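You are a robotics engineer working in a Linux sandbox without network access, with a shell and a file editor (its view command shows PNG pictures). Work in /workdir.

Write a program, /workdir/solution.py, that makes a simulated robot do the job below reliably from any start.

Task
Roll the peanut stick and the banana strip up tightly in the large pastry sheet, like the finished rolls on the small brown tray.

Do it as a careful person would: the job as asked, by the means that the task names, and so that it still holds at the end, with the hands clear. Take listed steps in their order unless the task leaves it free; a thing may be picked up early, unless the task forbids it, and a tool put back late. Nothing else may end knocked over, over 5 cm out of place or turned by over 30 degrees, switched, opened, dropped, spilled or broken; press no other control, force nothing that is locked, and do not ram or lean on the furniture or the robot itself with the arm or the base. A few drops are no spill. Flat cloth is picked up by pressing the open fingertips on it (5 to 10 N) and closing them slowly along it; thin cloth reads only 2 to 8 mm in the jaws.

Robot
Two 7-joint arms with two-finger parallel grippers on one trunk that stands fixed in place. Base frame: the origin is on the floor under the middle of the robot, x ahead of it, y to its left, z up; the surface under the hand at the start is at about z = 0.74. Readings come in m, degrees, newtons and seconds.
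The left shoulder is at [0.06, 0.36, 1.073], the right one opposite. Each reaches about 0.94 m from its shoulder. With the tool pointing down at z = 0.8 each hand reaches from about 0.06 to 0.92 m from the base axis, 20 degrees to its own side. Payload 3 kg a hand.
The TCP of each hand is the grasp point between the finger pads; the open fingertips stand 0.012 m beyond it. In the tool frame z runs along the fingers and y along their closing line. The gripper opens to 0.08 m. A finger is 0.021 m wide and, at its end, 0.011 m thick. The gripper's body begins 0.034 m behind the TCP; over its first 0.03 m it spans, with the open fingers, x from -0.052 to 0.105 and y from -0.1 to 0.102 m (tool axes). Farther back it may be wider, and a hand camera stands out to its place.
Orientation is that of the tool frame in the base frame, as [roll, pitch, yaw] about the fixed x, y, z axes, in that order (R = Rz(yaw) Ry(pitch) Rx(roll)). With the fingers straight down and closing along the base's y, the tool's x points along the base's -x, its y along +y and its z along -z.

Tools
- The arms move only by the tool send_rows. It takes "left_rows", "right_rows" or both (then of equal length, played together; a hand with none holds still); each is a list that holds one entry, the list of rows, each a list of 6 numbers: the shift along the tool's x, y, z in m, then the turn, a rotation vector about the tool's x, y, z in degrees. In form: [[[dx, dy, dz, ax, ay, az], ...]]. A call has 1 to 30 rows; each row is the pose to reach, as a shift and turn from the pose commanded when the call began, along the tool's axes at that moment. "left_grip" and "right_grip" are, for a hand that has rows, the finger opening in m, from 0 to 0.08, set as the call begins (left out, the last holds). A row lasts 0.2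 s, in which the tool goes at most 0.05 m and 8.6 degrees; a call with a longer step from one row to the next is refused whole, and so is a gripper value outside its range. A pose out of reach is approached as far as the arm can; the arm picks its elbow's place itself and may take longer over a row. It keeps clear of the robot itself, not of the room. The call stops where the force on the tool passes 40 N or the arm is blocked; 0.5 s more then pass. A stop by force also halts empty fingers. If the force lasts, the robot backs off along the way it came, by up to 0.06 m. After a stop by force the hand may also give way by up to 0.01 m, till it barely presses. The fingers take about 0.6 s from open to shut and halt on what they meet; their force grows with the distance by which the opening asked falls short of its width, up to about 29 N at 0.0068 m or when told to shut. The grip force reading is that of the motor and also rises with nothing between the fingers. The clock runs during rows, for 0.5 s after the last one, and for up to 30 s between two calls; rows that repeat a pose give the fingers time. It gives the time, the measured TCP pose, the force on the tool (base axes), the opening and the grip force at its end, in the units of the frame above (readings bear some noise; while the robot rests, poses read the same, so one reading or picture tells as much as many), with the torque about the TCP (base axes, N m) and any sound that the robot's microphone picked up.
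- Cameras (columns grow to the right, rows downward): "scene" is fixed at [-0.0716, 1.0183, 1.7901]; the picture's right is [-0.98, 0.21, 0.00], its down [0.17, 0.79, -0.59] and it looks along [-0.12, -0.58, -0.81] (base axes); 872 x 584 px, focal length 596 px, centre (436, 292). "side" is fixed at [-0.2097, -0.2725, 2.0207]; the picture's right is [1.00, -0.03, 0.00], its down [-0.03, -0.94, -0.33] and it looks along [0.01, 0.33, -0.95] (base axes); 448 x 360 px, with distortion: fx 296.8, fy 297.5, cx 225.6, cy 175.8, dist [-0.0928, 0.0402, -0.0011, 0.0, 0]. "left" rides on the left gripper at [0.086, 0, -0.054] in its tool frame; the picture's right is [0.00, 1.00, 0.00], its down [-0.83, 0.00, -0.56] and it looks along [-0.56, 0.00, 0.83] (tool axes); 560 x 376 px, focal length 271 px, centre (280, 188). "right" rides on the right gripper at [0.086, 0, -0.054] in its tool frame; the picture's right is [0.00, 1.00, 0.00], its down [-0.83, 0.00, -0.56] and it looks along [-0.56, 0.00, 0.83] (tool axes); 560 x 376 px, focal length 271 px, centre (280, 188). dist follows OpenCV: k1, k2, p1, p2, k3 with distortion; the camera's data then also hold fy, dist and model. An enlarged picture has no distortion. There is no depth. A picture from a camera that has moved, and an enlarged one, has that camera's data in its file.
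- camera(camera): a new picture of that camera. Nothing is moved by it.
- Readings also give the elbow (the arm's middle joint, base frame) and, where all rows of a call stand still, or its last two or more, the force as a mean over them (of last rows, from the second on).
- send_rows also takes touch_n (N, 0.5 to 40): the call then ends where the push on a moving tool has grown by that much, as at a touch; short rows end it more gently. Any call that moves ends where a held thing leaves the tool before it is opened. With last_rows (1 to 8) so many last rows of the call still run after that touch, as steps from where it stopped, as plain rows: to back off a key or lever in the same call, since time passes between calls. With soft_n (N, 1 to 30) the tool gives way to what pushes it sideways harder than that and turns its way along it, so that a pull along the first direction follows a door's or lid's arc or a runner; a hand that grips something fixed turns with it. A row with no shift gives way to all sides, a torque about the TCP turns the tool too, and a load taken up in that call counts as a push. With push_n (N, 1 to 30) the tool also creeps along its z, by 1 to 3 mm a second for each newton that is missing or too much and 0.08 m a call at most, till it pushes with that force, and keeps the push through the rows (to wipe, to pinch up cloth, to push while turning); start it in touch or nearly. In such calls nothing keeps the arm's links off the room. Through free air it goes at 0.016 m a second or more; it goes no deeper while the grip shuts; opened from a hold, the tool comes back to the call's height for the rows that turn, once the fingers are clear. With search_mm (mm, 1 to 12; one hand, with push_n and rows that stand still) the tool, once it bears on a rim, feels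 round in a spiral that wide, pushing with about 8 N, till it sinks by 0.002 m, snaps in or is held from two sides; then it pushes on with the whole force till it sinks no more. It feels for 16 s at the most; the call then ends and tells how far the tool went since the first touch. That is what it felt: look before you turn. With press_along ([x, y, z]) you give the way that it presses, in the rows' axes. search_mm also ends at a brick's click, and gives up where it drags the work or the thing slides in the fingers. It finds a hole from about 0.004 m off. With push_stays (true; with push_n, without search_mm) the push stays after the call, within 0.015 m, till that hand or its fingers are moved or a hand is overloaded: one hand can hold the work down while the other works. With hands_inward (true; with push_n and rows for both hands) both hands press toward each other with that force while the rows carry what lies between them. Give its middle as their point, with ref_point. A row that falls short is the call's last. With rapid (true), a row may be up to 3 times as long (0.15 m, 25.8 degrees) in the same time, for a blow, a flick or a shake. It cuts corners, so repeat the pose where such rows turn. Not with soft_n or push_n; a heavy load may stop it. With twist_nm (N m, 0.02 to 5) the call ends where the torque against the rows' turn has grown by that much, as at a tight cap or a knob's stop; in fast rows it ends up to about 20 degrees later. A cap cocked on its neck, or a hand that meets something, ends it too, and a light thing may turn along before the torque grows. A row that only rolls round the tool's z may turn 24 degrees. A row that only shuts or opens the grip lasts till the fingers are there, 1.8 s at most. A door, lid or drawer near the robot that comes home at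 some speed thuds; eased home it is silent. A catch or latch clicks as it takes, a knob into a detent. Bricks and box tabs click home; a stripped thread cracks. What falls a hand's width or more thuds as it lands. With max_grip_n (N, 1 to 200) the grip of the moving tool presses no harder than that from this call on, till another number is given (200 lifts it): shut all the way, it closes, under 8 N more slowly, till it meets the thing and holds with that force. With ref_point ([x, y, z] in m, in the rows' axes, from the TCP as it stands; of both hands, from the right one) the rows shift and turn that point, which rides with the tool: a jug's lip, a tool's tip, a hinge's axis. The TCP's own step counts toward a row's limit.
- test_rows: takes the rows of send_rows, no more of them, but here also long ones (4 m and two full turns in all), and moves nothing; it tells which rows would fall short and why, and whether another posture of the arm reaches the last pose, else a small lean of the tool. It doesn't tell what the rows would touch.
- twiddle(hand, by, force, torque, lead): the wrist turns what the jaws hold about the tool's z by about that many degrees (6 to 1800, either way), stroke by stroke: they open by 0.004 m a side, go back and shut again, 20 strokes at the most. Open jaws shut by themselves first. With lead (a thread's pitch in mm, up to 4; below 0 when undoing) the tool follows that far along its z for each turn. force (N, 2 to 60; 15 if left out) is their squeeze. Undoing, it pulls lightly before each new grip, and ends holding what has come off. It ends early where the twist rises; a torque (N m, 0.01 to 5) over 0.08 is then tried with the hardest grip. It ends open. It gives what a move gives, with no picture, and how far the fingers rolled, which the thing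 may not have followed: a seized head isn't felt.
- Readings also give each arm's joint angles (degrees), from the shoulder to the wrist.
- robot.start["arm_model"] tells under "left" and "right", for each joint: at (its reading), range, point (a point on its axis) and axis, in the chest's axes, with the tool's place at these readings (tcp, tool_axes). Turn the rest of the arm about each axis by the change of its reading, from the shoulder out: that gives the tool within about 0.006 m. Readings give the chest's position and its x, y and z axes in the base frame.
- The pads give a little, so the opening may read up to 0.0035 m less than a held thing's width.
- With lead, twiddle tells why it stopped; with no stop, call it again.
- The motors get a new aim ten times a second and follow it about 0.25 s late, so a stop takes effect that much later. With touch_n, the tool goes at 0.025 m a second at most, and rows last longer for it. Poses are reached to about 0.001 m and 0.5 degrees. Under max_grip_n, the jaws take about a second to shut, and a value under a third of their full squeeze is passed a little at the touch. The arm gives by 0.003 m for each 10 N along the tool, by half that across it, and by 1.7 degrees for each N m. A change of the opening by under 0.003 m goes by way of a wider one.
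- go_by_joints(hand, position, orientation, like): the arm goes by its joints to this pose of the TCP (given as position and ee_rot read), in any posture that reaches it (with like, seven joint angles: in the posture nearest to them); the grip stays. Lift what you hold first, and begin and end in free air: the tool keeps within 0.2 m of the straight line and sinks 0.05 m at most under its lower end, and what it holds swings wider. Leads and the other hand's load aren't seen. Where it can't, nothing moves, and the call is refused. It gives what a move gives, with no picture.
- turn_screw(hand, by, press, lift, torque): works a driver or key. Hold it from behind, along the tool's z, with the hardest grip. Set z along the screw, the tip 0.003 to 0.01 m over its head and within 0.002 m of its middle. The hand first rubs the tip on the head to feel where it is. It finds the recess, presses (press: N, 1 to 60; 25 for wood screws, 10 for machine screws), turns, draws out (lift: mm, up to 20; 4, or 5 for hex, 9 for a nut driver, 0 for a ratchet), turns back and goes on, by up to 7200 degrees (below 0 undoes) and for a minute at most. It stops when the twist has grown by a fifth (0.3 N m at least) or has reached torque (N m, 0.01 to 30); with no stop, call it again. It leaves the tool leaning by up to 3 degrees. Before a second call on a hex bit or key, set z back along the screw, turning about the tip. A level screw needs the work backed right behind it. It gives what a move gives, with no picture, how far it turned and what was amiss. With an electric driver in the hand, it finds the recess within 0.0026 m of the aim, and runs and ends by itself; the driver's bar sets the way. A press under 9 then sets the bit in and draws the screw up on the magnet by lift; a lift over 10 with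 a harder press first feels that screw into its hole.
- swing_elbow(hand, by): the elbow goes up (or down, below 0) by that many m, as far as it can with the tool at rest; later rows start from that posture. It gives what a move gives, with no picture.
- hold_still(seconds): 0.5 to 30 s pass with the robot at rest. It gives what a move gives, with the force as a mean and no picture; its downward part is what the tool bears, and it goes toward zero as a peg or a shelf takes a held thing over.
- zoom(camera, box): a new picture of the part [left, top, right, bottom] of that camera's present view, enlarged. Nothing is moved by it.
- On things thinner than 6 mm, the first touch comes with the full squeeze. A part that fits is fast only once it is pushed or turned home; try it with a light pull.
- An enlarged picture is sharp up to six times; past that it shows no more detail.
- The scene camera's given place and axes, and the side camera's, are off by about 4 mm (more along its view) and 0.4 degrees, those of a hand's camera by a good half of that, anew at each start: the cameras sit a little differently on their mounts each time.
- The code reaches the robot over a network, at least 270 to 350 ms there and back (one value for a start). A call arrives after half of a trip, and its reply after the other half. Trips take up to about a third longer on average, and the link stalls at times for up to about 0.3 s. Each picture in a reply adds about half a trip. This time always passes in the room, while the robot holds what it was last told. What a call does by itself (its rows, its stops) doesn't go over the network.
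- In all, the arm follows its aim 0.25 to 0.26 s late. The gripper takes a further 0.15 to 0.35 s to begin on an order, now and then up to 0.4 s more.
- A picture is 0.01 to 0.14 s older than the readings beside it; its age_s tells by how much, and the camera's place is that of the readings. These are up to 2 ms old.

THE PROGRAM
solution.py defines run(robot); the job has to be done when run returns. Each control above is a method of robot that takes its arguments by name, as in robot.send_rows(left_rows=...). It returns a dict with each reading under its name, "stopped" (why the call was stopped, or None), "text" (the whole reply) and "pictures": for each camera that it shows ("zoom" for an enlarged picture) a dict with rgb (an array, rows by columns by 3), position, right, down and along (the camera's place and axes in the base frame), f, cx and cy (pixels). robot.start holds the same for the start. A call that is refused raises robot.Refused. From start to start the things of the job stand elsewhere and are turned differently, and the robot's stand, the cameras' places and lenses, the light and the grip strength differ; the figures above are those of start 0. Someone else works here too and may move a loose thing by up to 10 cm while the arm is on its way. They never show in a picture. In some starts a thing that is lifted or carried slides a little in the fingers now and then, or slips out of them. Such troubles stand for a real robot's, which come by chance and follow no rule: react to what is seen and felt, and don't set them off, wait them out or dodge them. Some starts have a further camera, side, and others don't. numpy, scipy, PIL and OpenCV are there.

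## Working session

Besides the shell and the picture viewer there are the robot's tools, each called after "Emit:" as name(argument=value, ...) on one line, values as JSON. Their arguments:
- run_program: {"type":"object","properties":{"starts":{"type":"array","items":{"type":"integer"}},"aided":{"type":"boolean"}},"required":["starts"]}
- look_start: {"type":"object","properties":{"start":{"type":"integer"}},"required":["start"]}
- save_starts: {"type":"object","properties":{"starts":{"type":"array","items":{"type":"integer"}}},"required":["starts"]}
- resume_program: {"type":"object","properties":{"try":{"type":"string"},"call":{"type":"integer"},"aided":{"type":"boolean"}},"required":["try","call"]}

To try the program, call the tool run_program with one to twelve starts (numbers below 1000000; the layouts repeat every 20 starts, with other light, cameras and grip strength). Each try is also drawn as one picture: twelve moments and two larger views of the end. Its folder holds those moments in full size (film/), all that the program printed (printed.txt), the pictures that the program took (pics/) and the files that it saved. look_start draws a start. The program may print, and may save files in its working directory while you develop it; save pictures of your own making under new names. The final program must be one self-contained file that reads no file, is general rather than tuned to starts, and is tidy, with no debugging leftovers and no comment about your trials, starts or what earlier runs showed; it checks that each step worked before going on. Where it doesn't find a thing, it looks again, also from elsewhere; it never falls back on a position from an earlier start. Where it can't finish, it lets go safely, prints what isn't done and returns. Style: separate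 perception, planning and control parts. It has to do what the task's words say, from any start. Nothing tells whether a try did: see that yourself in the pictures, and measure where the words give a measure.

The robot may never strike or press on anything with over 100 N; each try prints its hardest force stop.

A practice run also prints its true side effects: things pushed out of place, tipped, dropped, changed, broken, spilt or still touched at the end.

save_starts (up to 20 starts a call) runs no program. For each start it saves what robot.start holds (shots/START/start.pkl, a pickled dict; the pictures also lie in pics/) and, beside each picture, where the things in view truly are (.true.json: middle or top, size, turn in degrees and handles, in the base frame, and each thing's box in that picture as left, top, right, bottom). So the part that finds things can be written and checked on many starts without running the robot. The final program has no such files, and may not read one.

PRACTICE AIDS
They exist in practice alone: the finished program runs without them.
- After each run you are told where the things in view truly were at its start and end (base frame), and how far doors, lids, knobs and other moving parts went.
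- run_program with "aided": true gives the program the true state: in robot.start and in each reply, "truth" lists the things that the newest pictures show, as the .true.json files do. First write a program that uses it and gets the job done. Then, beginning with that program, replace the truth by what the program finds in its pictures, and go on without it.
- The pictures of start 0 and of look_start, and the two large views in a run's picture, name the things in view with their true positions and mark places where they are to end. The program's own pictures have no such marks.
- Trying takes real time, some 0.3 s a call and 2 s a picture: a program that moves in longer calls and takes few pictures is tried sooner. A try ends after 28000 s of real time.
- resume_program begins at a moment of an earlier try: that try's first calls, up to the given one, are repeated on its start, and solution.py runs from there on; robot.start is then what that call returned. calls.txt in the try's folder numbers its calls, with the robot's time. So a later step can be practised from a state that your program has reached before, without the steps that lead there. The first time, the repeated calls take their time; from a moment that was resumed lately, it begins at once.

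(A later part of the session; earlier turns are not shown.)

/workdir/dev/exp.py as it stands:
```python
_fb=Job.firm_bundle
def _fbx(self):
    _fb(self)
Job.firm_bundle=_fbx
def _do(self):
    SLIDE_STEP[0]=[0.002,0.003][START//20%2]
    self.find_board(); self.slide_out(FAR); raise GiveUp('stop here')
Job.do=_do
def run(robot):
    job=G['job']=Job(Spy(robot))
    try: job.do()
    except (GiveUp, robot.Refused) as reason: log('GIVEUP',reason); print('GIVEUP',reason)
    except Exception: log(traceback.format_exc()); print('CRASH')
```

```bash
cd /workdir && wc -l dev/main.py dev/hook.py dev/exp.py && sed -n 1,420p dev/main.py
```

```text
  804 dev/main.py
  126 dev/hook.py
   13 dev/exp.py
  943 total
"""Roll the peanut stick and the banana strip up tightly in the large pastry sheet.

The limp sheet is taken by an edge that stands out over the rim of the board. The hands slide the sheet till its
far edge does so, lay the fillings side by side on it and wind the far flap round them. Then they slide it back,
wind the near flap taut round the bundle and smooth the seam down.

Work on the board is planned in the board's frame: u away from the robot, v to its left, z up from the board's top.
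Lengths are in metres, angles in degrees.
"""
from dataclasses import dataclass

import cv2
import numpy as np
from scipy import ndimage
from scipy.optimize import least_squares
from scipy.spatial.transform import Rotation

HANDS = {'left': 1, 'right': -1}
FAR, NEAR = 1, -1
PEANUT, BANANA = 'peanut stick', 'banana strip'

TABLE = 0.74
BOARD_HALF = np.array([0.11, 0.14])
BOARD_THICKNESS = 0.016
SHEET_SIDE = 0.17
STICK_LENGTH, STICK_WIDTH = 0.12, 0.016

SHOULDERS = {'left': np.array([0.06, 0.36]), 'right': np.array([0.06, -0.36])}
FINGERTIP = 0.012               # from the TCP to the ends of the fingers
FINGER = 0.011                  # a fingertip's thickness
OPEN = 0.08


class GiveUp(Exception):
    """A step could not be done."""


# ---------------------------------------------------------------------------------------------------- geometry

def turn(axis, degrees):
    return Rotation.from_euler(axis, degrees, degrees=True).as_matrix()


def pointing_down(yaw):
    return turn('z', yaw) @ np.diag([-1.0, 1.0, -1.0])


def line_angle(degrees):
    """The angle of a line without a direction, between -90 and 90."""
    return (degrees + 90) % 180 - 90


class Board:
    """The board's frame."""

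    def __init__(self, x, y, yaw):
        self.origin = np.array([x, y, TABLE + BOARD_THICKNESS])
        self.yaw, self.axes = yaw, turn('z', yaw)

    def to_base(self, points):
        return self.origin + np.asarray(points, float) @ self.axes.T

    def from_base(self, points):
        return (np.asarray(points, float) - self.origin) @ self.axes

    def tip(self, hand, u, v, z, tilt=0.0, yaw=0.0):
        """The pose with the fingertips at (u, v, z), closing along u, and with the hand's camera outboard."""
        axes = self.axes @ turn('z', yaw) @ turn('y', tilt) @ pointing_down(-90 * HANDS[hand])
        return self.to_base([u, v, z]) - FINGERTIP * axes[:, 2], axes


# -------------------------------------------------------------------------------------------------- perception

# Colours as (log red/green, log green/blue), less those of the table's wood in the same camera.
PALETTE = {'wood': (0.0, 0.0), PEANUT: (0.24, 0.18), BANANA: (-0.11, 0.18), 'dish': (-0.05, -0.22),
           'tray': (0.35, -0.06), 'sheet': (-0.23, -0.23), 'board': (-0.41, -1.0)}
BEVEL = 0.0008                  # the board's rounded rim shows this much inside its true one


class View:
    """A hand camera's picture with its geometry. mount is the error of the camera's seat: shift and turn."""

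    def __init__(self, picture, mount=np.zeros(6), wood=None):
        self.picture, self.wood = picture, wood
        axes = np.array([picture['right'], picture['down'], picture['along']], float).T
        self.position = np.array(picture['position'], float) + axes @ mount[:3]
        self.axes = axes @ Rotation.from_rotvec(mount[3:]).as_matrix()
        self.focal, self.centre = picture['f'], np.array([picture['cx'], picture['cy']]) - 0.5

    def pixels(self, points):
        local = (np.asarray(points) - self.position) @ self.axes
        return self.centre + self.focal * local[..., :2] / np.maximum(local[..., 2:], 1e-3)

    def on_plane(self, pixels, z):
        rays = (np.asarray(pixels) - self.centre) / self.focal @ self.axes[:, :2].T + self.axes[:, 2]
        return self.position + rays * (z - self.position[2]) / np.minimum(rays[..., 2:], -1e-3)

    def colours(self, points):
        """The colours at a grid of points; NaN outside the picture."""
        at = self.pixels(points).astype(np.float32)
        return cv2.remap(self.picture['rgb'].astype(np.float32), at[..., 0], at[..., 1], cv2.INTER_LINEAR,
                         borderValue=(np.nan,) * 3)

    def tints(self, points):
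        return chroma(self.colours(points)) - self.wood


def chroma(rgb):
    logs = np.log(rgb + 4.0)
    return logs[..., :2] - logs[..., 1:]


def blueness(rgb):
    return (rgb[..., 2] - rgb[..., 0]) / (rgb[..., 2] + rgb[..., 0] + 10.0)


def wood_chroma(pictures):
    samples = np.concatenate([chroma(picture['rgb'][::4, ::4]).reshape(-1, 2) for picture in pictures])
    brown = samples[(samples[:, 0] > 0.1) & (samples[:, 0] < 0.5) & (samples[:, 1] > 0.22)]
    if len(brown) < 500:
        raise GiveUp('the table is not in view')
    return np.median(brown, axis=0)


def shares(tints):
    """How far each tint belongs to each thing of the palette, from 0 to 1."""
    distance = np.nan_to_num((tints[..., None, :] - np.array(list(PALETTE.values()))) ** 2 @ [1.0, 0.6], nan=9.0)
    weight = np.exp(-np.minimum(distance / 0.006, 60))
    weight /= weight.sum(-1, keepdims=True) + np.exp(-10)
    return dict(zip(PALETTE, np.moveaxis(weight.astype(np.float32), -1, 0)))


def rough_board(view):
    """The board, as the blue patch of its size with something pale on it; None if there is none."""
    rgb = view.picture['rgb'].astype(np.float32)
    blue = ndimage.binary_opening(blueness(rgb) > 0.2, iterations=2)
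    patches, _ = ndimage.label(ndimage.binary_dilation(blue, iterations=4))
    for patch in np.argsort(-np.bincount(patches[blue]))[:3]:
        pixels = np.argwhere(blue & (patches == patch))[:, ::-1]
        if len(pixels) < 500:
            break
        points = view.on_plane(pixels, TABLE + BOARD_THICKNESS)[:, :2]
        (x, y), size, angle = cv2.minAreaRect(points.astype(np.float32))
        if np.abs(np.sort(size) - 2 * BOARD_HALF).max() > 0.035:
            continue
        board = Board(x, y, line_angle(angle if size[0] < size[1] else angle + 90))
        u, v = np.meshgrid(*np.linspace(-BOARD_HALF, BOARD_HALF, 20).T)
        if np.mean(blueness(view.colours(board.to_base(np.dstack([u, v, 0 * u])))) < 0) > 0.05:
            return board
    return None


def rim_points(view, board, reach):
    """Rows of (column, row, axis, sign): where blue meets wood, within reach of the rims that face from the camera."""
    found = []
    eye = board.from_base(view.position)
    across = np.arange(-reach, reach, 0.0002)
    for axis, sign in ((0, 1), (0, -1), (1, 1), (1, -1)):
        if sign * eye[axis] > BOARD_HALF[axis] - 0.003:
            continue
        along = np.arange(0.012 - BOARD_HALF[1 - axis], BOARD_HALF[1 - axis] - 0.012, 0.005)
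        grid = np.zeros((len(along), len(across), 3))
        grid[..., axis] = sign * (BOARD_HALF[axis] + across)
        grid[..., 1 - axis] = along[:, None]
        points = board.to_base(grid)
        for line, rgb in zip(points, view.colours(points)):
            if np.isnan(rgb).any() or blueness(rgb[:8].mean(0)) < 0.15 or blueness(rgb[-8:].mean(0)) > -0.1:
                continue
            level = rgb[:, 2] - rgb[:, 0]
            share = (level - level[-8:].mean()) / (level[:8].mean() - level[-8:].mean())
            rim = np.argmax(share < 0.5)
            if rim > 8 and np.mean(share[:rim] > 0.7) > 0.6 and np.mean(share[rim:] < 0.3) > 0.6:
                found.append([*view.pixels(line[rim - 1:rim + 1].mean(0)), axis, sign])
    return np.array(found).reshape(-1, 4)


def rim_errors(view, board, points):
    local = board.from_base(view.on_plane(points[:, :2], board.origin[2]))
    axis, sign = points[:, 2].astype(int), points[:, 3]
    return sign * local[np.arange(len(local)), axis] - BOARD_HALF[axis] + BEVEL


def fit_board(shots, board, mounts, free_mounts=False):
    """Fit the board to its rims in shots [(hand, picture)], and the cameras' mounts too if they are free.

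    Returns the board and the mounts; the board is None if the pictures don't show it near where it was.
    """
    play = np.array([0.002, 0.002, 0.003, 0.004, 0.004, 0.004])

    def unpack(x):
        fitted = dict(zip(HANDS, x[3:].reshape(2, 6) * play)) if free_mounts else mounts
        return Board(x[0] / 1000, x[1] / 1000, x[2]), fitted

    def residuals(x, rims):
        trial, seats = unpack(x)
        errors = [rim_errors(View(picture, seats[hand]), trial, rim) for (hand, picture), rim in zip(shots, rims)]
        return np.r_[np.concatenate(errors) * 1000, x[3:] * 0.7]

    x = np.r_[board.origin[:2] * 1000, board.yaw, np.zeros(12 if free_mounts else 0)]
    for reach in (0.022, 0.008, 0.005):
        rims = [rim_points(View(picture, mounts[hand]), board, reach) for hand, picture in shots]
        axes = np.concatenate(rims)[:, 2]
        if min(np.sum(axes == 0), np.sum(axes == 1)) < 10:
            return None, mounts
        fit = least_squares(residuals, x, args=(rims,), loss='soft_l1', f_scale=0.5)
        x = fit.x
        board, mounts = unpack(x)
    return (board if np.median(np.abs(fit.fun)) < 0.8 else None), mounts


@dataclass
class Stick:
    middle: np.ndarray          # x, y, z in the base frame
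    yaw: float


def find_stick(view, board, name, around, radius):
    """The best bar of this filling's colour and size within radius of a point; None if there is none."""
    cell = radius / 130
    x, y = np.meshgrid(*[c + np.arange(-radius, radius, cell) for c in around[:2]])
    points = np.dstack([x, y, np.full_like(x, TABLE + 0.002 + STICK_WIDTH / 2)])
    on_board = (np.abs(board.from_base(points)[..., :2]) < BOARD_HALF).all(-1)
    points[on_board, 2] = board.origin[2] + 0.001 + STICK_WIDTH / 2
    share = shares(view.tints(points))
    evidence = share[name] - 0.5 * ndimage.uniform_filter(share['tray'], int(0.03 / cell))

    span = np.arange(-int(0.08 / cell), int(0.08 / cell) + 1) * cell
    dx, dy = np.meshgrid(span, span)
    score, peak, yaw = 0.4, None, None
    for angle in np.radians(np.arange(0, 180, 6)):
        along, across = np.abs(dx * np.cos(angle) + dy * np.sin(angle)), np.abs(dy * np.cos(angle) - dx * np.sin(angle))
        core = (along < STICK_LENGTH / 2 - 0.002) & (across < 0.006)
        rim = (along < STICK_LENGTH / 2 + 0.018) & (across < 0.02) & ((along > STICK_LENGTH / 2 + 0.008) | (across > 0.014))
        match = (cv2.filter2D(evidence, -1, core / core.sum(), borderType=cv2.BORDER_CONSTANT)
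                 - cv2.filter2D(share[name], -1, rim / rim.sum(), borderType=cv2.BORDER_CONSTANT))
        if match.max() > score:
            score, peak, yaw = match.max(), np.unravel_index(match.argmax(), match.shape), angle
    if peak is None:
        return None

    middle = points[peak].copy()
    pixels = view.pixels(points[share[name] > 0.5])
    sides, tops = view.on_plane(pixels, middle[2]), view.on_plane(pixels, middle[2] + 0.4 * STICK_WIDTH)
    for _ in range(3):
        axes = turn('z', np.degrees(yaw))
        along, across, _ = ((sides - middle) @ axes).T
        own = (np.abs(along) < STICK_LENGTH / 2 + 0.015) & (np.abs(across) < 0.012)
        slope, offset = np.polyfit(along[own], across[own], 1)
        middle += axes @ [np.percentile((tops[own] - middle) @ axes[:, 0], [1, 99]).mean(), offset, 0]
        yaw += np.arctan(slope)
    return Stick(middle, np.degrees(yaw))


class Pastry:
    """The outline of the pastry from above at height z, each half from the camera on its own side."""

    def __init__(self, views, board, z=0.0005):
        self.u, self.v = np.arange(-0.15, 0.15, 0.0005), np.arange(-0.135, 0.135, 0.001)
        u, v = np.meshgrid(self.u, self.v)
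        points = board.to_base(np.dstack([u, v, np.full_like(u, z)]))
        tints = np.where((v > 0)[..., None], views['left'].tints(points), views['right'].tints(points))
        share = shares(tints)
        beneath = np.where((v > 0)[..., None], *[
            board.from_base(views[hand].on_plane(views[hand].pixels(points), board.origin[2])) for hand in HANDS])
        over_board = (np.abs(beneath[..., :2]) < BOARD_HALF - 0.003).all(-1)
        covered = np.where(over_board, tints[..., 1] > -0.52, share['sheet'] > 0.5)
        covered = ndimage.binary_opening(ndimage.binary_closing(covered, np.ones((1, 5))), np.ones((4, 8)))
        patches, count = ndimage.label(covered)
        if not count:
            raise GiveUp('the pastry sheet is not on the board')
        self.mask = patches == np.bincount(patches[covered & over_board], minlength=1).argmax()
        self.filling = {name: share[name] * self.mask for name in (PEANUT, BANANA)}
        self.middle = float(v[self.mask].mean())

    def reach(self, side, v, spread=0.008):
        """How far along u the pastry reaches to this side, about v."""
        rows = self.mask[np.abs(self.v - v) < spread]
        ends = [side * np.max(side * self.u[row]) for row in rows if row.any()]
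        if not ends:
            raise GiveUp('the edge of the pastry sheet is not to be seen')
        return float(np.median(ends))

    def sides(self, u, spread=0.008):
        """The v of the pastry's right and left edges, about u."""
        columns = self.mask.T[np.abs(self.u - u) < spread]
        ends = [self.v[column][[0, -1]] for column in columns if column.any()]
        if not ends:
            raise GiveUp('the sides of the pastry sheet are not to be seen')
        return np.median(ends, axis=0)

    def edge(self, side):
        """The far or near edge: the v of its middle, and its u where each hand works."""
        v = float(self.sides(self.reach(side, self.middle) - side * 0.025).mean())
        return Edge(v, {hand: self.reach(side, v + sign * HAND_SPAN) for hand, sign in HANDS.items()})

    def bare(self, name):
        """The share of this filling's top that is to be seen."""
        return float(self.filling[name].sum()) * 0.0005 * 0.001 / (STICK_LENGTH * STICK_WIDTH)


@dataclass
class Edge:
    v: float
    u: dict

    def overhangs(self, side):
        return np.array([side * u - BOARD_HALF[0] for u in self.u.values()])


class Eyes:
    """The two hand cameras, with what has been learnt of their mounts and colours."""

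    def __init__(self, robot):
        self.robot = robot
        self.mounts = {hand: np.zeros(6) for hand in HANDS}
        self.wood = {hand: None for hand in HANDS}

    def look(self, hand):
        return View(self.robot.camera(camera=hand)['pictures'][hand], self.mounts[hand], self.wood[hand])

    def calibrate(self, shots, board):
        """Learn mounts and colours from shots of the board from several sides. Returns the board, or None."""
        board, mounts = fit_board(shots, board, self.mounts, free_mounts=True)
        if board is not None:
            self.mounts = mounts
            self.wood = {hand: wood_chroma([picture for who, picture in shots if who == hand]) for hand in HANDS}
        return board


# ---------------------------------------------------------------------------------------------------- planning

HAND_SPAN = 0.068               # from the middle of the sheet to each hand that takes its edge
SLIDE_SPAN = 0.06               # and to each hand that slides it
PRESS_INSET = 0.02              # from the edge to the fingertips that slide the sheet
STROKE = 0.046                  # the longest slide that is made without looking
OVERHANG = 0.010                # of the edge that is to be taken, and the least and most that will do
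OVERHANG_RANGE = (0.0065, 0.0135)
BITE = 0.011                    # of the edge in the jaws
INNER_FLAP = 0.064              # from the far edge to the fillings
LAY_GAP = 0.017                 # from the middle of the pair to each filling, as they are laid down
SCOOP_TILT = {FAR: 15.0, NEAR: 20.0}
BUNDLE_HEIGHT = {FAR: 0.0175, NEAR: 0.0195}
TAUT = {FAR: 0.003, NEAR: 0.006}    # how far the flap is drawn beyond its length


def rest_pose(hand, aside=0.33):
    return np.array([0.5, HANDS[hand] * aside, 1.03]), pointing_down(-90 * HANDS[hand])


def camera_pose(target, distance, heading, pitch):
    """The pose from which the hand's camera looks at target, along heading and pitch below the horizon."""
    axes = turn('z', heading) @ turn('y', pitch - 56) @ pointing_down(0)
    sight = turn('z', heading) @ turn('y', pitch) @ [1, 0, 0]
    return np.asarray(target) - distance * sight - axes @ [0.086, 0, -0.054], axes


def both_hands(board, v, waypoints, span=HAND_SPAN):
    """Both hands' poses for waypoints (u, z, tilt), either side of v."""
    return {hand: [board.tip(hand, u, v + sign * span, z, tilt) for u, z, tilt in waypoints]
            for hand, sign in HANDS.items()}


def slide_stroke(board, side, edge, backs=None):
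    """One stroke that slides the edge square toward the rim. Returns the jaws' opening and each hand's poses.

    The leading fingers bear on the sheet. The trailing ones stay just clear of it or, if there is a bundle whose
    back lies at backs {hand: u}, push that along.
    """
    opening = 0.012
    if backs:
        room = min(side * (edge.u[hand] - backs[hand]) for hand in HANDS) + 0.003
        opening = float(np.clip(room - PRESS_INSET - FINGER, opening, OPEN))
    lead = opening / 2 + FINGER
    tilt = np.arctan(0.0012 / lead)
    skew = np.arctan2(edge.u['right'] - edge.u['left'], 2 * HAND_SPAN)
    middle = np.mean(list(edge.u.values()))
    way = side * (BOARD_HALF[0] + OVERHANG) - middle
    part = 1 / np.ceil((abs(way) + abs(np.tan(skew)) * SLIDE_SPAN) / STROKE)

    poses = {}
    for hand, sign in HANDS.items():
        ahead = -sign * np.tan(skew) * SLIDE_SPAN
        start = backs[hand] + side * (opening / 2 - 0.003) if backs else middle + ahead - side * (PRESS_INSET + lead)
        shift = part * (way - ahead)
        slip = np.clip(shift, -0.001, 0.001)
        stations = ((-slip, 0.04, 0), (-slip, 0.004, 0), (-slip, 0.002, 0), (slip, -0.0014, 0),
                    (shift + slip, -0.0014, part), (shift + slip, 0.003, part), (shift + slip, 0.03, part))
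        poses[hand] = [board.tip(hand, start + u, edge.v + sign * SLIDE_SPAN * np.cos(skew * (1 - done)), z + 0.0012,
                                 side * np.degrees(tilt), np.degrees(skew) * (1 - done)) for u, z, done in stations]
    return opening, poses


class Scoop:
    """The way of the outer fingers up under an overhanging edge, and of the inner ones toward them."""

    DEPTH, LIFT, SLOPE = 0.009, 0.003, 0.5

    def __init__(self, board, side, edge):
        self.board, self.side, self.v, self.tilt = board, side, edge.v, np.radians(SCOOP_TILT[side])
        self.opening = (self.DEPTH + 0.0025) / np.sin(self.tilt)
        self.touch = edge.overhangs(side) - self.DEPTH * np.tan(self.tilt)

    def poses(self, stations, opening):
        """Both hands' poses for stations (out, z) of the outer fingertips, out being counted from the rim."""
        poses = {hand: [] for hand in HANDS}
        for outs, z in stations:
            for (hand, sign), out in zip(HANDS.items(), np.broadcast_to(outs, 2)):
                u = self.side * (BOARD_HALF[0] + out - np.cos(self.tilt) * opening / 2)
                poses[hand].append(self.board.tip(hand, u, self.v + sign * HAND_SPAN, z + np.sin(self.tilt) * opening / 2,
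                                                  self.side * np.degrees(self.tilt)))
        return poses

    def beside(self, z):
        return self.poses([(self.touch + 0.006, z)], self.opening)

    def lift(self):
        return self.poses([(np.maximum(self.touch - 0.001 - self.SLOPE * (z + self.DEPTH), 0.002), z)
                           for z in (-self.DEPTH, -0.005, 0.0, self.LIFT)], self.opening)

    def closing(self):
```

```bash
cd /workdir && sed -n 420,1000p dev/main.py
```

```text
    def closing(self):
        """(opening, poses) in small steps, so that the outer fingers stay under the edge."""
        openings = np.linspace(self.opening, 0, int(np.ceil(self.opening / 0.009)) + 1)[1:]
        return [(opening, self.poses([(max(-0.006, -0.002 - 0.003 * i), self.LIFT)], opening))
                for i, opening in enumerate(openings)]


def winding_arc(side, edge_u, foot_u):
    """Waypoints that carry the edge up and over the bundle, whose foot is at foot_u, and draw the flap taut."""
    height, lean = BUNDLE_HEIGHT[side], -side * 25.0
    flap = abs(edge_u - foot_u) - BITE
    radius = flap - height + 0.003
    rise = [(foot_u + side * 0.85 * flap * np.cos(angle), 0.85 * flap * np.sin(angle), side * tilt)
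            for angle, tilt in zip(np.radians([25, 45, 65]), (15, 10, 5))]
    over = [(foot_u - side * slack * radius * np.sin(angle), height + slack * radius * np.cos(angle), lean * part)
            for angle, slack, part in zip(np.radians([0, 25, 50, 70]), (0.9, 0.92, 0.95, 1.0), (0, 0.3, 0.6, 0.9))]
    return rise + over + [(foot_u - side * (radius + TAUT[side]), height + 0.005, lean)]


def fetching_hand(stick):
    """The hand on the stick's side, unless the stick lies too near that shoulder."""
    near, other = sorted(HANDS, key=lambda hand: np.linalg.norm(stick.middle[:2] - SHOULDERS[hand]))
    cramped = np.linalg.norm(stick.middle[:2] - SHOULDERS[near]) < 0.31
    return other if cramped and np.linalg.norm(stick.middle[:2] - SHOULDERS[other]) < 0.82 else near


def grasp_pose(hand, stick, above=0.0):
    """Jaws across the stick, with the fingertips a little under its middle."""
    outboard = -90 * HANDS[hand]
    return stick.middle + [0, 0, FINGERTIP - 0.003 + above], pointing_down(outboard + line_angle(stick.yaw - outboard))


# ----------------------------------------------------------------------------------------------------- control

class Arms:
    """Moves the hands to poses (position, axes) in the base frame."""

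    ELBOW_OUT = [-35, 60, 68, 120, -72, 58, -15]
    ELBOW_HEIGHT = 1.17

    def __init__(self, robot):
        self.robot, self.state = robot, robot.start
        self.aim = {hand: self.pose(hand) for hand in HANDS}

    def pose(self, hand):
        turned = Rotation.from_euler('xyz', self.state[hand + '_ee_rot'], degrees=True)
        return np.array(self.state[hand + '_position'], float), turned.as_matrix()

    def opening(self, hand):
        return self.state[hand + '_grip_width']

    def path(self, goals, step, swing):
        """Poses row by row through each hand's goals, the hands keeping pace."""
        paths = {hand: [self.aim[hand]] for hand in goals}
        for poses in zip(*goals.values()):
            legs = {hand: (position - paths[hand][-1][0], Rotation.from_matrix(paths[hand][-1][1].T @ axes).as_rotvec())
                    for hand, (position, axes) in zip(goals, poses)}
            rows = max(max(np.linalg.norm(shift) / step, np.degrees(np.linalg.norm(spin)) / swing)
                       for shift, spin in legs.values())
            for hand, (shift, spin) in legs.items():
                position, axes = paths[hand][-1]
                paths[hand] += [(position + shift * part, axes @ Rotation.from_rotvec(spin * part).as_matrix())
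                                for part in np.linspace(0, 1, int(rows) + 2)[1:]]
        return {hand: path[1:] for hand, path in paths.items()}

    def move(self, goals, grip=None, step=0.045, swing=8.0, hold=0, **options):
        """Go through goals {hand: [poses]}. Returns whether the hands got there without being stopped."""
        paths = {hand: path + path[-1:] * hold for hand, path in self.path(goals, step, swing).items()}
        if grip is not None:
            options.setdefault('max_grip_n', 200)
        for first in range(0, len(next(iter(paths.values()))), 30):
            call = dict(options)
            for hand, path in paths.items():
                start, start_axes = self.aim[hand]
                call[hand + '_rows'] = [[[*(start_axes.T @ (position - start)).tolist(),
                                          *Rotation.from_matrix(start_axes.T @ axes).as_rotvec(degrees=True).tolist()]
                                         for position, axes in path[first:first + 30]]]
                if grip is not None:
                    call[hand + '_grip'] = float(grip)
                self.aim[hand] = path[first:first + 30][-1]
            self.state = self.robot.send_rows(**call)
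            if self.state['stopped']:
                self.aim.update({hand: self.pose(hand) for hand in goals})
                return False
        return all([self.take_stock(hand) for hand in goals])

    def take_stock(self, hand):
        """Go on from where the hand truly is. Returns whether that is where it was sent."""
        (position, axes), (wanted, wanted_axes) = self.pose(hand), self.aim[hand]
        askew = np.degrees(Rotation.from_matrix(axes.T @ wanted_axes).magnitude()) > 2.0
        self.aim[hand] = position, axes if askew else wanted_axes
        return not askew and np.linalg.norm(position - wanted) < 0.012

    def stay(self, hands, grip=None, hold=0, **options):
        return self.move({hand: [self.aim[hand]] for hand in hands}, grip, hold=hold, **options)

    def let_go(self, hands, opening):
        self.stay(hands, opening, hold=2, max_grip_n=12)

    def holding_sheet(self):
        return all(self.opening(hand) > 0.0007 for hand in HANDS)

    def rise(self, hands, by, step=0.015):
        return self.move({hand: [(self.aim[hand][0] + [0, 0, by], self.aim[hand][1])] for hand in hands}, step=step)

    def spread_elbow(self, hand, pose):
        """Go to pose with the elbow swung outward, which keeps the forearms apart when the hands work side by side."""
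        angles = Rotation.from_matrix(pose[1]).as_euler('xyz', degrees=True)
        try:
            self.state = self.robot.go_by_joints(hand=hand, position=pose[0].tolist(), orientation=angles.tolist(),
                                                 like=self.ELBOW_OUT)
            _, y, z = self.state[hand + '_elbow']
            if z > self.ELBOW_HEIGHT + 0.03 and HANDS[hand] * y > SHOULDERS['left'][1]:
                self.state = self.robot.swing_elbow(hand=hand, by=self.ELBOW_HEIGHT - z)
            self.aim[hand] = self.pose(hand)
        except self.robot.Refused:
            self.aim[hand] = self.pose(hand)
            self.move({hand: [pose]})


# ----------------------------------------------------------------------------------------------------- the job

SLIDE_STEP = [0.002]


class Job:
    def __init__(self, robot):
        self.arms, self.eyes = Arms(robot), Eyes(robot)
        self.board = None

    def do(self):
        self.find_board()
        self.lay_fillings()
        self.wind(FAR)
        self.firm_bundle()
        self.wind(NEAR)
        self.firm_roll()

    def withdraw(self):
        """Let go, and take both hands up and aside."""
        arms = self.arms
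        for hand in HANDS:
            if arms.aim[hand][0][2] < TABLE + 0.1:
                arms.let_go([hand], min(OPEN, arms.opening(hand) + 0.02))
                arms.rise([hand], 0.08)
        arms.move({hand: [rest_pose(hand)] for hand in HANDS}, OPEN)

    # Looking

    def find_board(self):
        """Find the board, and calibrate both cameras on its rim."""
        for _ in range(3):
            board = self.search_board()
            shots = []
            for hand, sign in HANDS.items():
                self.arms.move({other: [rest_pose(other)] for other in HANDS if other != hand})
                aside = board.tip(hand, 0.05, sign * 0.17, 0.15)
                self.arms.spread_elbow(hand, aside)
                for distance, heading, pitch in ((0.30, 0, 80), (0.24, -90 * sign, 70)):
                    self.arms.move({hand: [camera_pose(board.origin, distance, board.yaw + heading, pitch)]})
                    shots.append((hand, self.eyes.look(hand).picture))
                self.arms.move({hand: [aside]})
            self.arms.move(both_hands(board, 0.0, [(0.07, 0.11, 0)], span=0.105))
            shots += [(hand, self.eyes.look(hand).picture) for hand in HANDS]
            self.board = self.eyes.calibrate(shots, board)
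            if self.board is not None:
                return
        raise GiveUp('the rim of the pastry board could not be measured')

    def search_board(self):
        for x, shift, z in ((0.5, 0.0, 1.03), (0.45, 0.15, 1.12), (0.45, -0.15, 1.12), (0.65, 0.0, 1.12)):
            self.arms.move({hand: [(np.array([x, sign * 0.33 + shift, z]), rest_pose(hand)[1])]
                            for hand, sign in HANDS.items()}, OPEN)
            for hand in HANDS:
                board = rough_board(self.eyes.look(hand))
                if board is not None:
                    return board
        raise GiveUp('the pastry board was not found')

    def survey(self, u):
        """Views of the board from both hands above u. The board's frame follows, should it have been moved."""
        for _ in range(2):
            self.arms.move(both_hands(self.board, 0.0, [(u, 0.11, 0)], span=0.105), OPEN)
            views = {hand: self.eyes.look(hand) for hand in HANDS}
            board, _ = fit_board([(hand, view.picture) for hand, view in views.items()], self.board, self.eyes.mounts)
            if board is None:
                self.board = self.search_board()
            else:
                self.board = board
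                return views
        raise GiveUp('the pastry board was lost from sight')

    def search_stick(self, name):
        """Look for a filling beside the board, on it, and then further round."""
        for hand, u, v in (('left', 0.0, 0.42), ('right', 0.0, -0.2), ('left', 0.15, 0.6), ('left', 0.15, 0.25)):
            sign = HANDS[hand]
            position = np.array([0.48 + u, self.board.origin[1] + v, 1.02])
            self.arms.move({other: [(position, rest_pose(hand)[1]) if other == hand else rest_pose(other, 0.42)]
                            for other in HANDS}, OPEN)
            stick = find_stick(self.eyes.look(hand), self.board, name, position - [0, sign * 0.15, 0], 0.36)
            if stick is not None:
                return stick
        raise GiveUp(f'the {name} was not found')

    # Sliding the sheet

    def slide_out(self, side):
        """Slide the sheet till its far or near edge stands out over the rim. Returns that edge and the last views."""
        for _ in range(9):
            views = self.survey(side * 0.06)
            edge = Pastry(views, self.board).edge(side)
            overhangs = edge.overhangs(side)
            if OVERHANG_RANGE[0] < overhangs.min() and overhangs.max() < OVERHANG_RANGE[1]:
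                return edge, views
            backs = None
            if side == NEAR:
                bundle = Pastry(views, self.board, z=0.015)
                backs = {hand: bundle.reach(FAR, edge.v + sign * 0.05) for hand, sign in HANDS.items()}
            self.slide(*slide_stroke(self.board, side, edge, backs))
        raise GiveUp("the sheet's edge could not be brought out over the board's rim")

    def slide(self, opening, poses):
        """Make a stroke. The fingers bear on the sheet only while they move: at rest the arms would chatter."""
        def leg(first, last):
            return {hand: way[first:last] for hand, way in poses.items()}

        if self.arms.move(leg(0, 1), opening) and self.arms.move(leg(1, 2), step=0.012):
            self.arms.move(leg(2, 6), step=SLIDE_STEP[0])
        self.arms.rise(HANDS, 0.03)

    # Laying the fillings

    def lay_fillings(self):
        """Lay both fillings on the sheet, along its far edge, and push them together."""
        edge, _ = self.slide_out(FAR)
        u = np.mean(list(edge.u.values())) - INNER_FLAP - STICK_WIDTH
        self.lay(PEANUT, u - LAY_GAP, edge.v)
        self.lay(BANANA, u + LAY_GAP, edge.v)
        width = self.squeeze(u, edge.v, opening=0.068)
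        if not 0.027 < width < 0.037:
            raise GiveUp('the fillings do not lie side by side on the sheet')

    def lay(self, name, u, v):
        stick = self.search_stick(name)
        for _ in range(6):
            hand = fetching_hand(stick)
            if self.pick(hand, name, stick):
                self.put(hand, u, v)
            self.arms.let_go([hand], 0.027)
            self.arms.rise([hand], 0.06, step=0.03)
            stick = find_stick(self.eyes.look(hand), self.board, name, self.arms.aim[hand][0], 0.16)
            stick = stick or self.search_stick(name)
            off = np.abs(self.board.from_base(stick.middle)[:2] - [u, v])
            if off[0] < 0.005 and off[1] < 0.008 and abs(line_angle(stick.yaw - self.board.yaw - 90)) < 8:
                return
        raise GiveUp(f'the {name} could not be laid on the sheet')

    def pick(self, hand, name, stick):
        """Take a filling where it is seen from right above. Returns whether it is in the jaws."""
        arms = self.arms
        arms.move({other: [rest_pose(other, 0.55 if other == 'left' else 0.42)] for other in HANDS if other != hand})
        for _ in range(4):
            arms.move({hand: [grasp_pose(hand, stick, above=0.075)]}, 0.027)
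            expected, stick = stick, find_stick(self.eyes.look(hand), self.board, name, stick.middle, 0.16)
            if stick is None:
                return False
            if np.linalg.norm(stick.middle - expected.middle) < 0.015 and abs(line_angle(stick.yaw - expected.yaw)) < 10:
                break
        else:
            return False
        if not arms.move({hand: [grasp_pose(hand, stick, above=0.022)]}, step=0.02):
            return False
        if not arms.move({hand: [grasp_pose(hand, stick)]}, step=0.003, touch_n=4):
            arms.rise([hand], 0.001)
        for _ in range(2):
            arms.stay([hand], 0.0, max_grip_n=12)
            if arms.opening(hand) < STICK_WIDTH + 0.002:
                return arms.opening(hand) > STICK_WIDTH - 0.005
            # The dish's rim is in the jaws too: grip above it.
            arms.let_go([hand], 0.027)
            arms.rise([hand], 0.004)
        return False

    def put(self, hand, u, v):
        """Carry the filling low to the sheet and lower it till it touches."""
        arms = self.arms
        above = self.board.tip(hand, u, v, 0.035)
        lifted = np.r_[arms.aim[hand][0][:2], above[0][2]], arms.aim[hand][1]
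        if arms.move({hand: [lifted]}, step=0.015) and arms.move({hand: [above]}, step=0.03):
            if arms.move({hand: [self.board.tip(hand, u, v, 0.014)]}, step=0.01):
                arms.move({hand: [self.board.tip(hand, u, v, 0.003)]}, step=0.0015, touch_n=2.5)

    def squeeze(self, u, v, opening):
        """Stroke down both sides of what lies at (u, v) and press it together. Returns its width."""
        arms, hand = self.arms, 'left' if self.board.origin[1] > 0 else 'right'
        goals = {other: [self.board.tip(other, u, sign * 0.26, 0.11)] for other, sign in HANDS.items()}
        goals[hand] = [self.board.tip(hand, u, v, 0.05)]
        arms.move(goals, opening)
        arms.move({hand: [self.board.tip(hand, u, v, 0.032)]}, step=0.01)
        width = 0.0
        if arms.move({hand: [self.board.tip(hand, u, v, 0.004)]}, step=0.004, touch_n=6):
            arms.stay([hand], 0.0, max_grip_n=8)
            width = arms.opening(hand)
            arms.let_go([hand], 0.072)
        arms.rise([hand], 0.045)
        return width

    # Winding

    def wind(self, side):
        """Wind the far or near flap over the fillings."""
        for _ in range(4):
            edge, views = self.slide_out(side)
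            foot = self.bundle_foot(side, views, edge)
            if self.take_edge(side, edge) and self.carry_over(side, edge, foot):
                roll = Pastry(self.survey(foot - side * STICK_WIDTH), self.board, z=0.01)
                if all(side * (roll.reach(side, edge.v + along) - foot) < 0.015 for along in (-0.06, 0, 0.06)):
                    return
        raise GiveUp(f"the {'far' if side == FAR else 'near'} flap of the sheet could not be wound round the fillings")

    def bundle_foot(self, side, views, edge):
        """The u at which the flap on this side leaves the board."""
        if side == NEAR:
            return Pastry(views, self.board, z=0.015).reach(FAR, edge.v, spread=0.04) - 2 * STICK_WIDTH - 0.003
        around = self.board.to_base([0.03, edge.v, 0])
        sticks = [find_stick(view, self.board, name, around, 0.12) for name in (PEANUT, BANANA) for view in views.values()]
        if None in sticks:
            raise GiveUp('the fillings are no longer on the sheet')
        return np.mean([self.board.from_base(stick.middle)[0] for stick in sticks]) + STICK_WIDTH

    def take_edge(self, side, edge):
        """Take the overhanging edge in both hands. Returns whether both hold it; if not, they let go again."""
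        arms, scoop = self.arms, Scoop(self.board, side, edge)
        arms.move(scoop.beside(0.04), scoop.opening)
        if (arms.move(scoop.beside(0.03), step=0.012) and arms.move(scoop.beside(-scoop.DEPTH), step=0.012)
                and arms.move(scoop.lift(), step=0.003)):
            for opening, poses in scoop.closing():
                arms.move(poses, opening, hold=0 if opening else 3)
            if arms.holding_sheet():
                return True
        self.leave_edge()
        return False

    def leave_edge(self):
        self.arms.let_go(HANDS, 0.04)
        self.arms.rise(HANDS, 0.04, step=0.008)

    def carry_over(self, side, edge, foot):
        """Carry the held edge over the bundle and stroke it out. If it slips, lay it back and return False."""
        arms, arc = self.arms, winding_arc(side, np.mean(list(edge.u.values())), foot)
        way_back = {hand: [arms.aim[hand]] for hand in HANDS}
        for waypoints in (arc[:3], arc[3:6]):
            poses = both_hands(self.board, edge.v, waypoints)
            if not (arms.move(poses, step=0.007, swing=4) and arms.holding_sheet()):
                arms.move(way_back, step=0.007, swing=4)
                self.leave_edge()
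                return False
            way_back = {hand: poses[hand][::-1] + way_back[hand] for hand in HANDS}
        arms.move(both_hands(self.board, edge.v, arc[6:]), step=0.007, swing=4)
        arms.stay(HANDS, 0.008)
        u, z, tilt = arc[-1]
        arms.move(both_hands(self.board, edge.v, [(u - side * 0.012, z + 0.002, tilt), (u - side * 0.02, 0.055, 0)]),
                  step=0.006)
        return True

    def firm_bundle(self):
        """Stroke the end of the inner flap down beside the fillings."""
        bundle = Pastry(self.survey(0.04), self.board, z=0.012)
        v = bundle.edge(NEAR).v
        self.squeeze(bundle.reach(FAR, v, spread=0.04) - 0.0185, v, opening=0.044)

    def firm_roll(self):
        """Stroke the seam down and press the roll together."""
        roll = Pastry(self.survey(-0.03), self.board, z=0.012)
        for along in (0.0, -0.04, 0.04):
            self.squeeze(roll.reach(NEAR, roll.middle + along, spread=0.02) + 0.0195, roll.middle + along, opening=0.047)


def run(robot):
    job = Job(robot)
    try:
        job.do()
    except (GiveUp, robot.Refused) as reason:
        print(f'The roll is not finished: {reason}.')
    job.withdraw()
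```

```bash
cd /workdir && cat dev/hook.py && echo ------- && cat dev/exp.py && ls runs | tail -5
```

```text
# ======================= dev only
import os, pickle, functools, time as _time, traceback
START = int(os.getcwd().split('start')[-1].split('_')[0]) if '_start' in os.getcwd() else 0
_log = open('log.txt', 'a') if '_start' in os.getcwd() else None
np.set_printoptions(precision=1, suppress=True, linewidth=200)
G = {}; TRUTH = {}; COUNT = [0]
def log(*a): print(f"[{G['job'].arms.state['t']:.0f}]" if 'job' in G else '', *a, file=_log, flush=True)
def _fk(model,q):
    R=np.eye(3); t=np.zeros(3); pts=[]; axs=[]
    for p,a,q0,qi in zip(model['point'],model['axis'],model['at'],q):
        p=R@np.array(p)+t; a=R@np.array(a); pts.append(p); axs.append(a)
        Q=Rotation.from_rotvec(a/np.linalg.norm(a)*np.radians(qi-q0)).as_matrix(); R=Q@R; t=Q@(t-p)+p
    return np.array(pts),np.array(axs)
def gap(arms):
    out=[]
    for h,k in HANDS.items():
        P,A=_fk(arms.robot.start['arm_model'][h],arms.state[h+'_joint angles']); out.append(P[5]-k*0.09*A[5])
    return round(float(np.linalg.norm(out[0]-out[1])),3)
def _look(self, hand):
    reply=self.robot.camera(camera=hand); pic=reply['pictures'][hand]
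    for t in reply.get('truth', []): TRUTH[t['name']]=t
    COUNT[0]+=1; B=G['job'].board
    pickle.dump(dict(pic=pic,hand=hand,tag=G.get('tag'),truth=dict(TRUTH),mount=self.mounts[hand],wood=self.wood[hand],board=None if B is None else (*B.origin[:2],B.yaw)),open(f"v{COUNT[0]:02d}_{G.get('tag')}_{hand}.pkl",'wb'))
    return View(pic,self.mounts[hand],self.wood[hand])
Eyes.look=_look
def fmt(x):
    if isinstance(x,Edge): return f"Edge(v {x.v*1e3:.1f} u {[round(float(u)*1e3,1) for u in x.u.values()]})"
    if isinstance(x,Stick): return f"Stick({x.middle*1e3} {x.yaw:.1f})"
    if isinstance(x,Board): return f"Board({x.origin[:2]*1e3} {x.yaw:.2f})"
    if isinstance(x,(float,np.floating)): return f"{x*1e3:.1f}"
    if isinstance(x,tuple): return '('+', '.join(map(fmt,x))+')'
    if isinstance(x,(str,int,bool,np.bool_)) or x is None: return str(x)
    return '.'
def true():
    B=G['job'].board
    if B is None or not TRUTH: return ''
    s=''
    try:
        c=B.from_base(TRUTH['large pastry sheet']['corners']); s+=f" sheet u{np.round(c[:,0]*1e3)} v{c[:,1].mean()*1e3:.0f}"
        for n in (PEANUT,BANANA): s+=f" {n[0]}{np.round(B.from_base(TRUTH[n]['centre'])*1e3)}"
    except KeyError: pass
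    return s
def trace(cls,name,tag=False,after=None):
    f=getattr(cls,name)
    @functools.wraps(f)
    def g(self,*a,**k):
        old=G.get('tag')
        if tag: G['tag']=name.replace('_','')+(str(a[0])[:2].replace('-1','N') if a and isinstance(a[0],(int,str)) else '')
        r=f(self,*a,**k); G['tag']=old
        log(name,*map(fmt,a),'->',fmt(r),after(self,*a) if after else '')
        return r
    setattr(cls,name,g)
_W=lambda j,*a: f"w {j.arms.opening('left')} {j.arms.opening('right')} gap {gap(j.arms)}"
for n in ('find_board',): trace(Job,n,True,lambda j: f"{fmt(j.board)} true {TRUTH.get('blue pastry board',{}).get('centre')} {TRUTH.get('blue pastry board',{}).get('yaw')} mounts {[m*1e3 for m in j.eyes.mounts.values()]} wood {[m*100 for m in j.eyes.wood.values()]}")
for n in ('search_board','search_stick','slide_out','lay','firm_bundle','firm_roll','wind'): trace(Job,n,True)
trace(Job,'survey',after=lambda j,u: fmt(j.board)+true())
trace(Job,'bundle_foot'); trace(Pastry,'edge')
for n in ('pick','put','take_edge','carry_over','squeeze'): trace(Job,n,after=_W)
_fs=find_stick
def find_stick(view,board,name,around,radius):
    r=_fs(view,board,name,around,radius); t=TRUTH.get(name)
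    log('   find',name,fmt(r),'' if r is None or t is None else f"err {(r.middle-t['centre'])*1e3} {line_angle(r.yaw-t['yaw']):.1f}"); return r
_mv=Arms.move
def _move(self,goals,*a,**k):
    r=_mv(self,goals,*a,**k); s=self.state
    if not r: log('   MOVE FAILED',s['stopped'],[(h,(self.pose(h)[0]-g[-1][0])*1e3) for h,g in goals.items()],k)
    if False: log('   push',[(G['job'].board.from_base(self.pose(h)[0])*1e3-[0,0,12],s[h+'_force']) for h in goals],'gap',gap(self))
    if 'lean' in s['text']: log('   LEAN',[l for l in s['text'].split('\n') if 'lean' in l])
    if gap(self)<0.14: log('   GAP',gap(self))
    return r
Arms.move=_move
def endviews(job,name,u,v=0.0):
    A=job.arms; B=job.board
    A.move({h:[camera_pose(B.to_base([u,v+k*0.085,0.01]),0.24,B.yaw-90*k,14)] for h,k in HANDS.items()},OPEN)
    for h,k in HANDS.items():
        p,R=A.pose(h); d=(B.to_base([u,v+k*0.07,0.013])-(p+R@[0.086,0,-0.054]))@np.array([R[:,1],R@[-0.8265,0,-0.5629],R@[-0.5629,0,0.8265]]).T
        c=np.array([280,188])+271.3*d[:2]/d[2]; w=271.3*0.055/d[2]
        rgb=A.robot.zoom(camera=h,box=[int(c[0]-w),int(c[1]-w*0.67),int(c[0]+w),int(c[1]+w*0.67)])['pictures']['zoom']['rgb']
        COUNT[0]+=1; cv2.imwrite(f'x{COUNT[0]:02d}_{name}{h[0]}.png',rgb[::-1,::-1,::-1])
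def run(robot):
    job=G['job']=Job(robot)
    try: job.do()
    except (GiveUp, robot.Refused) as reason: log('GIVEUP',reason); print('GIVEUP',reason)
    except Exception: log(traceback.format_exc()); print('CRASH')
    job.withdraw()
    try:
        G['tag']='end'; views=job.survey(-0.03); P=Pastry(views,job.board,z=0.012)
        w=np.array([[P.reach(s,P.middle+a,0.004) for a in np.linspace(-0.075,0.075,11)] for s in (NEAR,FAR)])*1e3
        log('END widths',w[1]-w[0],'bare',P.bare(PEANUT),P.bare(BANANA))
        endviews(job,'end',np.median(w.mean(0))/1e3,P.middle)
    except Exception: log(traceback.format_exc())
_calls = open('calls.log', 'a') if '_start' in os.getcwd() else None
class Spy:
    def __init__(s, robot): s.r = robot; s.start = robot.start; s.Refused = robot.Refused
    def __getattr__(s, n):
        f = getattr(s.r, n)
        def g(**k):
            r = f(**k); B = G['job'].board if 'job' in G else None
            if n not in ('camera', 'zoom'):
                hs = [h for h in HANDS if h + '_rows' in k or k.get('hand') == h]
                def P(h):
                    R = Rotation.from_euler('xyz', r[h + '_ee_rot'], degrees=True).as_matrix(); p = np.array(r[h + '_position']) + FINGERTIP * R[:, 2]
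                    return (B.from_base(p) if B else p) * 1e3
                print(f"[{r['t']:.1f}]", G.get('tag'), n, {a: (len(b[0]) if a.endswith('_rows') else (round(b, 4) if isinstance(b, float) else b)) for a, b in k.items() if a not in ('position', 'orientation', 'like', 'right_grip' if len(hs) == 2 else '', 'right_rows' if len(hs) == 2 else '')},
                      *[f"| {h[0]} {P(h)} F{r[h + '_force']} w {r[h + '_grip_width']} g {r[h + '_grip_force']}" for h in hs], (r['stopped'] or '')[:70], file=_calls, flush=True)
            return r
        return g
_run0 = run
def run(robot): _run0(Spy(robot))
def revive(robot, folder, nl, nr):
    import glob
    robot = Spy(robot)
    if 'arm_model' not in robot.start: robot.start['arm_model'] = pickle.load(open('/workdir/shots/0/start.pkl', 'rb'))['arm_model']
    job = G['job'] = Job(robot)
    for h, n in (('left', nl), ('right', nr)):
        d = pickle.load(open(glob.glob(f'/workdir/runs/{folder}/v{n:02d}_*.pkl')[0], 'rb'))
        job.eyes.mounts[h] = d['mount']; job.eyes.wood[h] = d['wood']; job.board = Board(*d['board'])
    return job
def snap(job, name, hands=HANDS, box=(150, 170, 410, 345)):
    for h in hands:
        rgb = job.arms.robot.zoom(camera=h, box=list(box))['pictures']['zoom']['rgb']
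        COUNT[0] += 1; cv2.imwrite(f'x{COUNT[0]:02d}_{name}{h[0]}.png', rgb[..., ::-1])
def variant():
    n=int(open('/workdir/dev/var.txt').read()); open('/workdir/dev/var.txt','w').write(str(n+1)); return n
-------
_fb=Job.firm_bundle
def _fbx(self):
    _fb(self)
Job.firm_bundle=_fbx
def _do(self):
    SLIDE_STEP[0]=[0.002,0.003][START//20%2]
    self.find_board(); self.slide_out(FAR); raise GiveUp('stop here')
Job.do=_do
def run(robot):
    job=G['job']=Job(Spy(robot))
    try: job.do()
    except (GiveUp, robot.Refused) as reason: log('GIVEUP',reason); print('GIVEUP',reason)
    except Exception: log(traceback.format_exc()); print('CRASH')
030_start510
031_start510
032_start512
033_start512
034_start512
```

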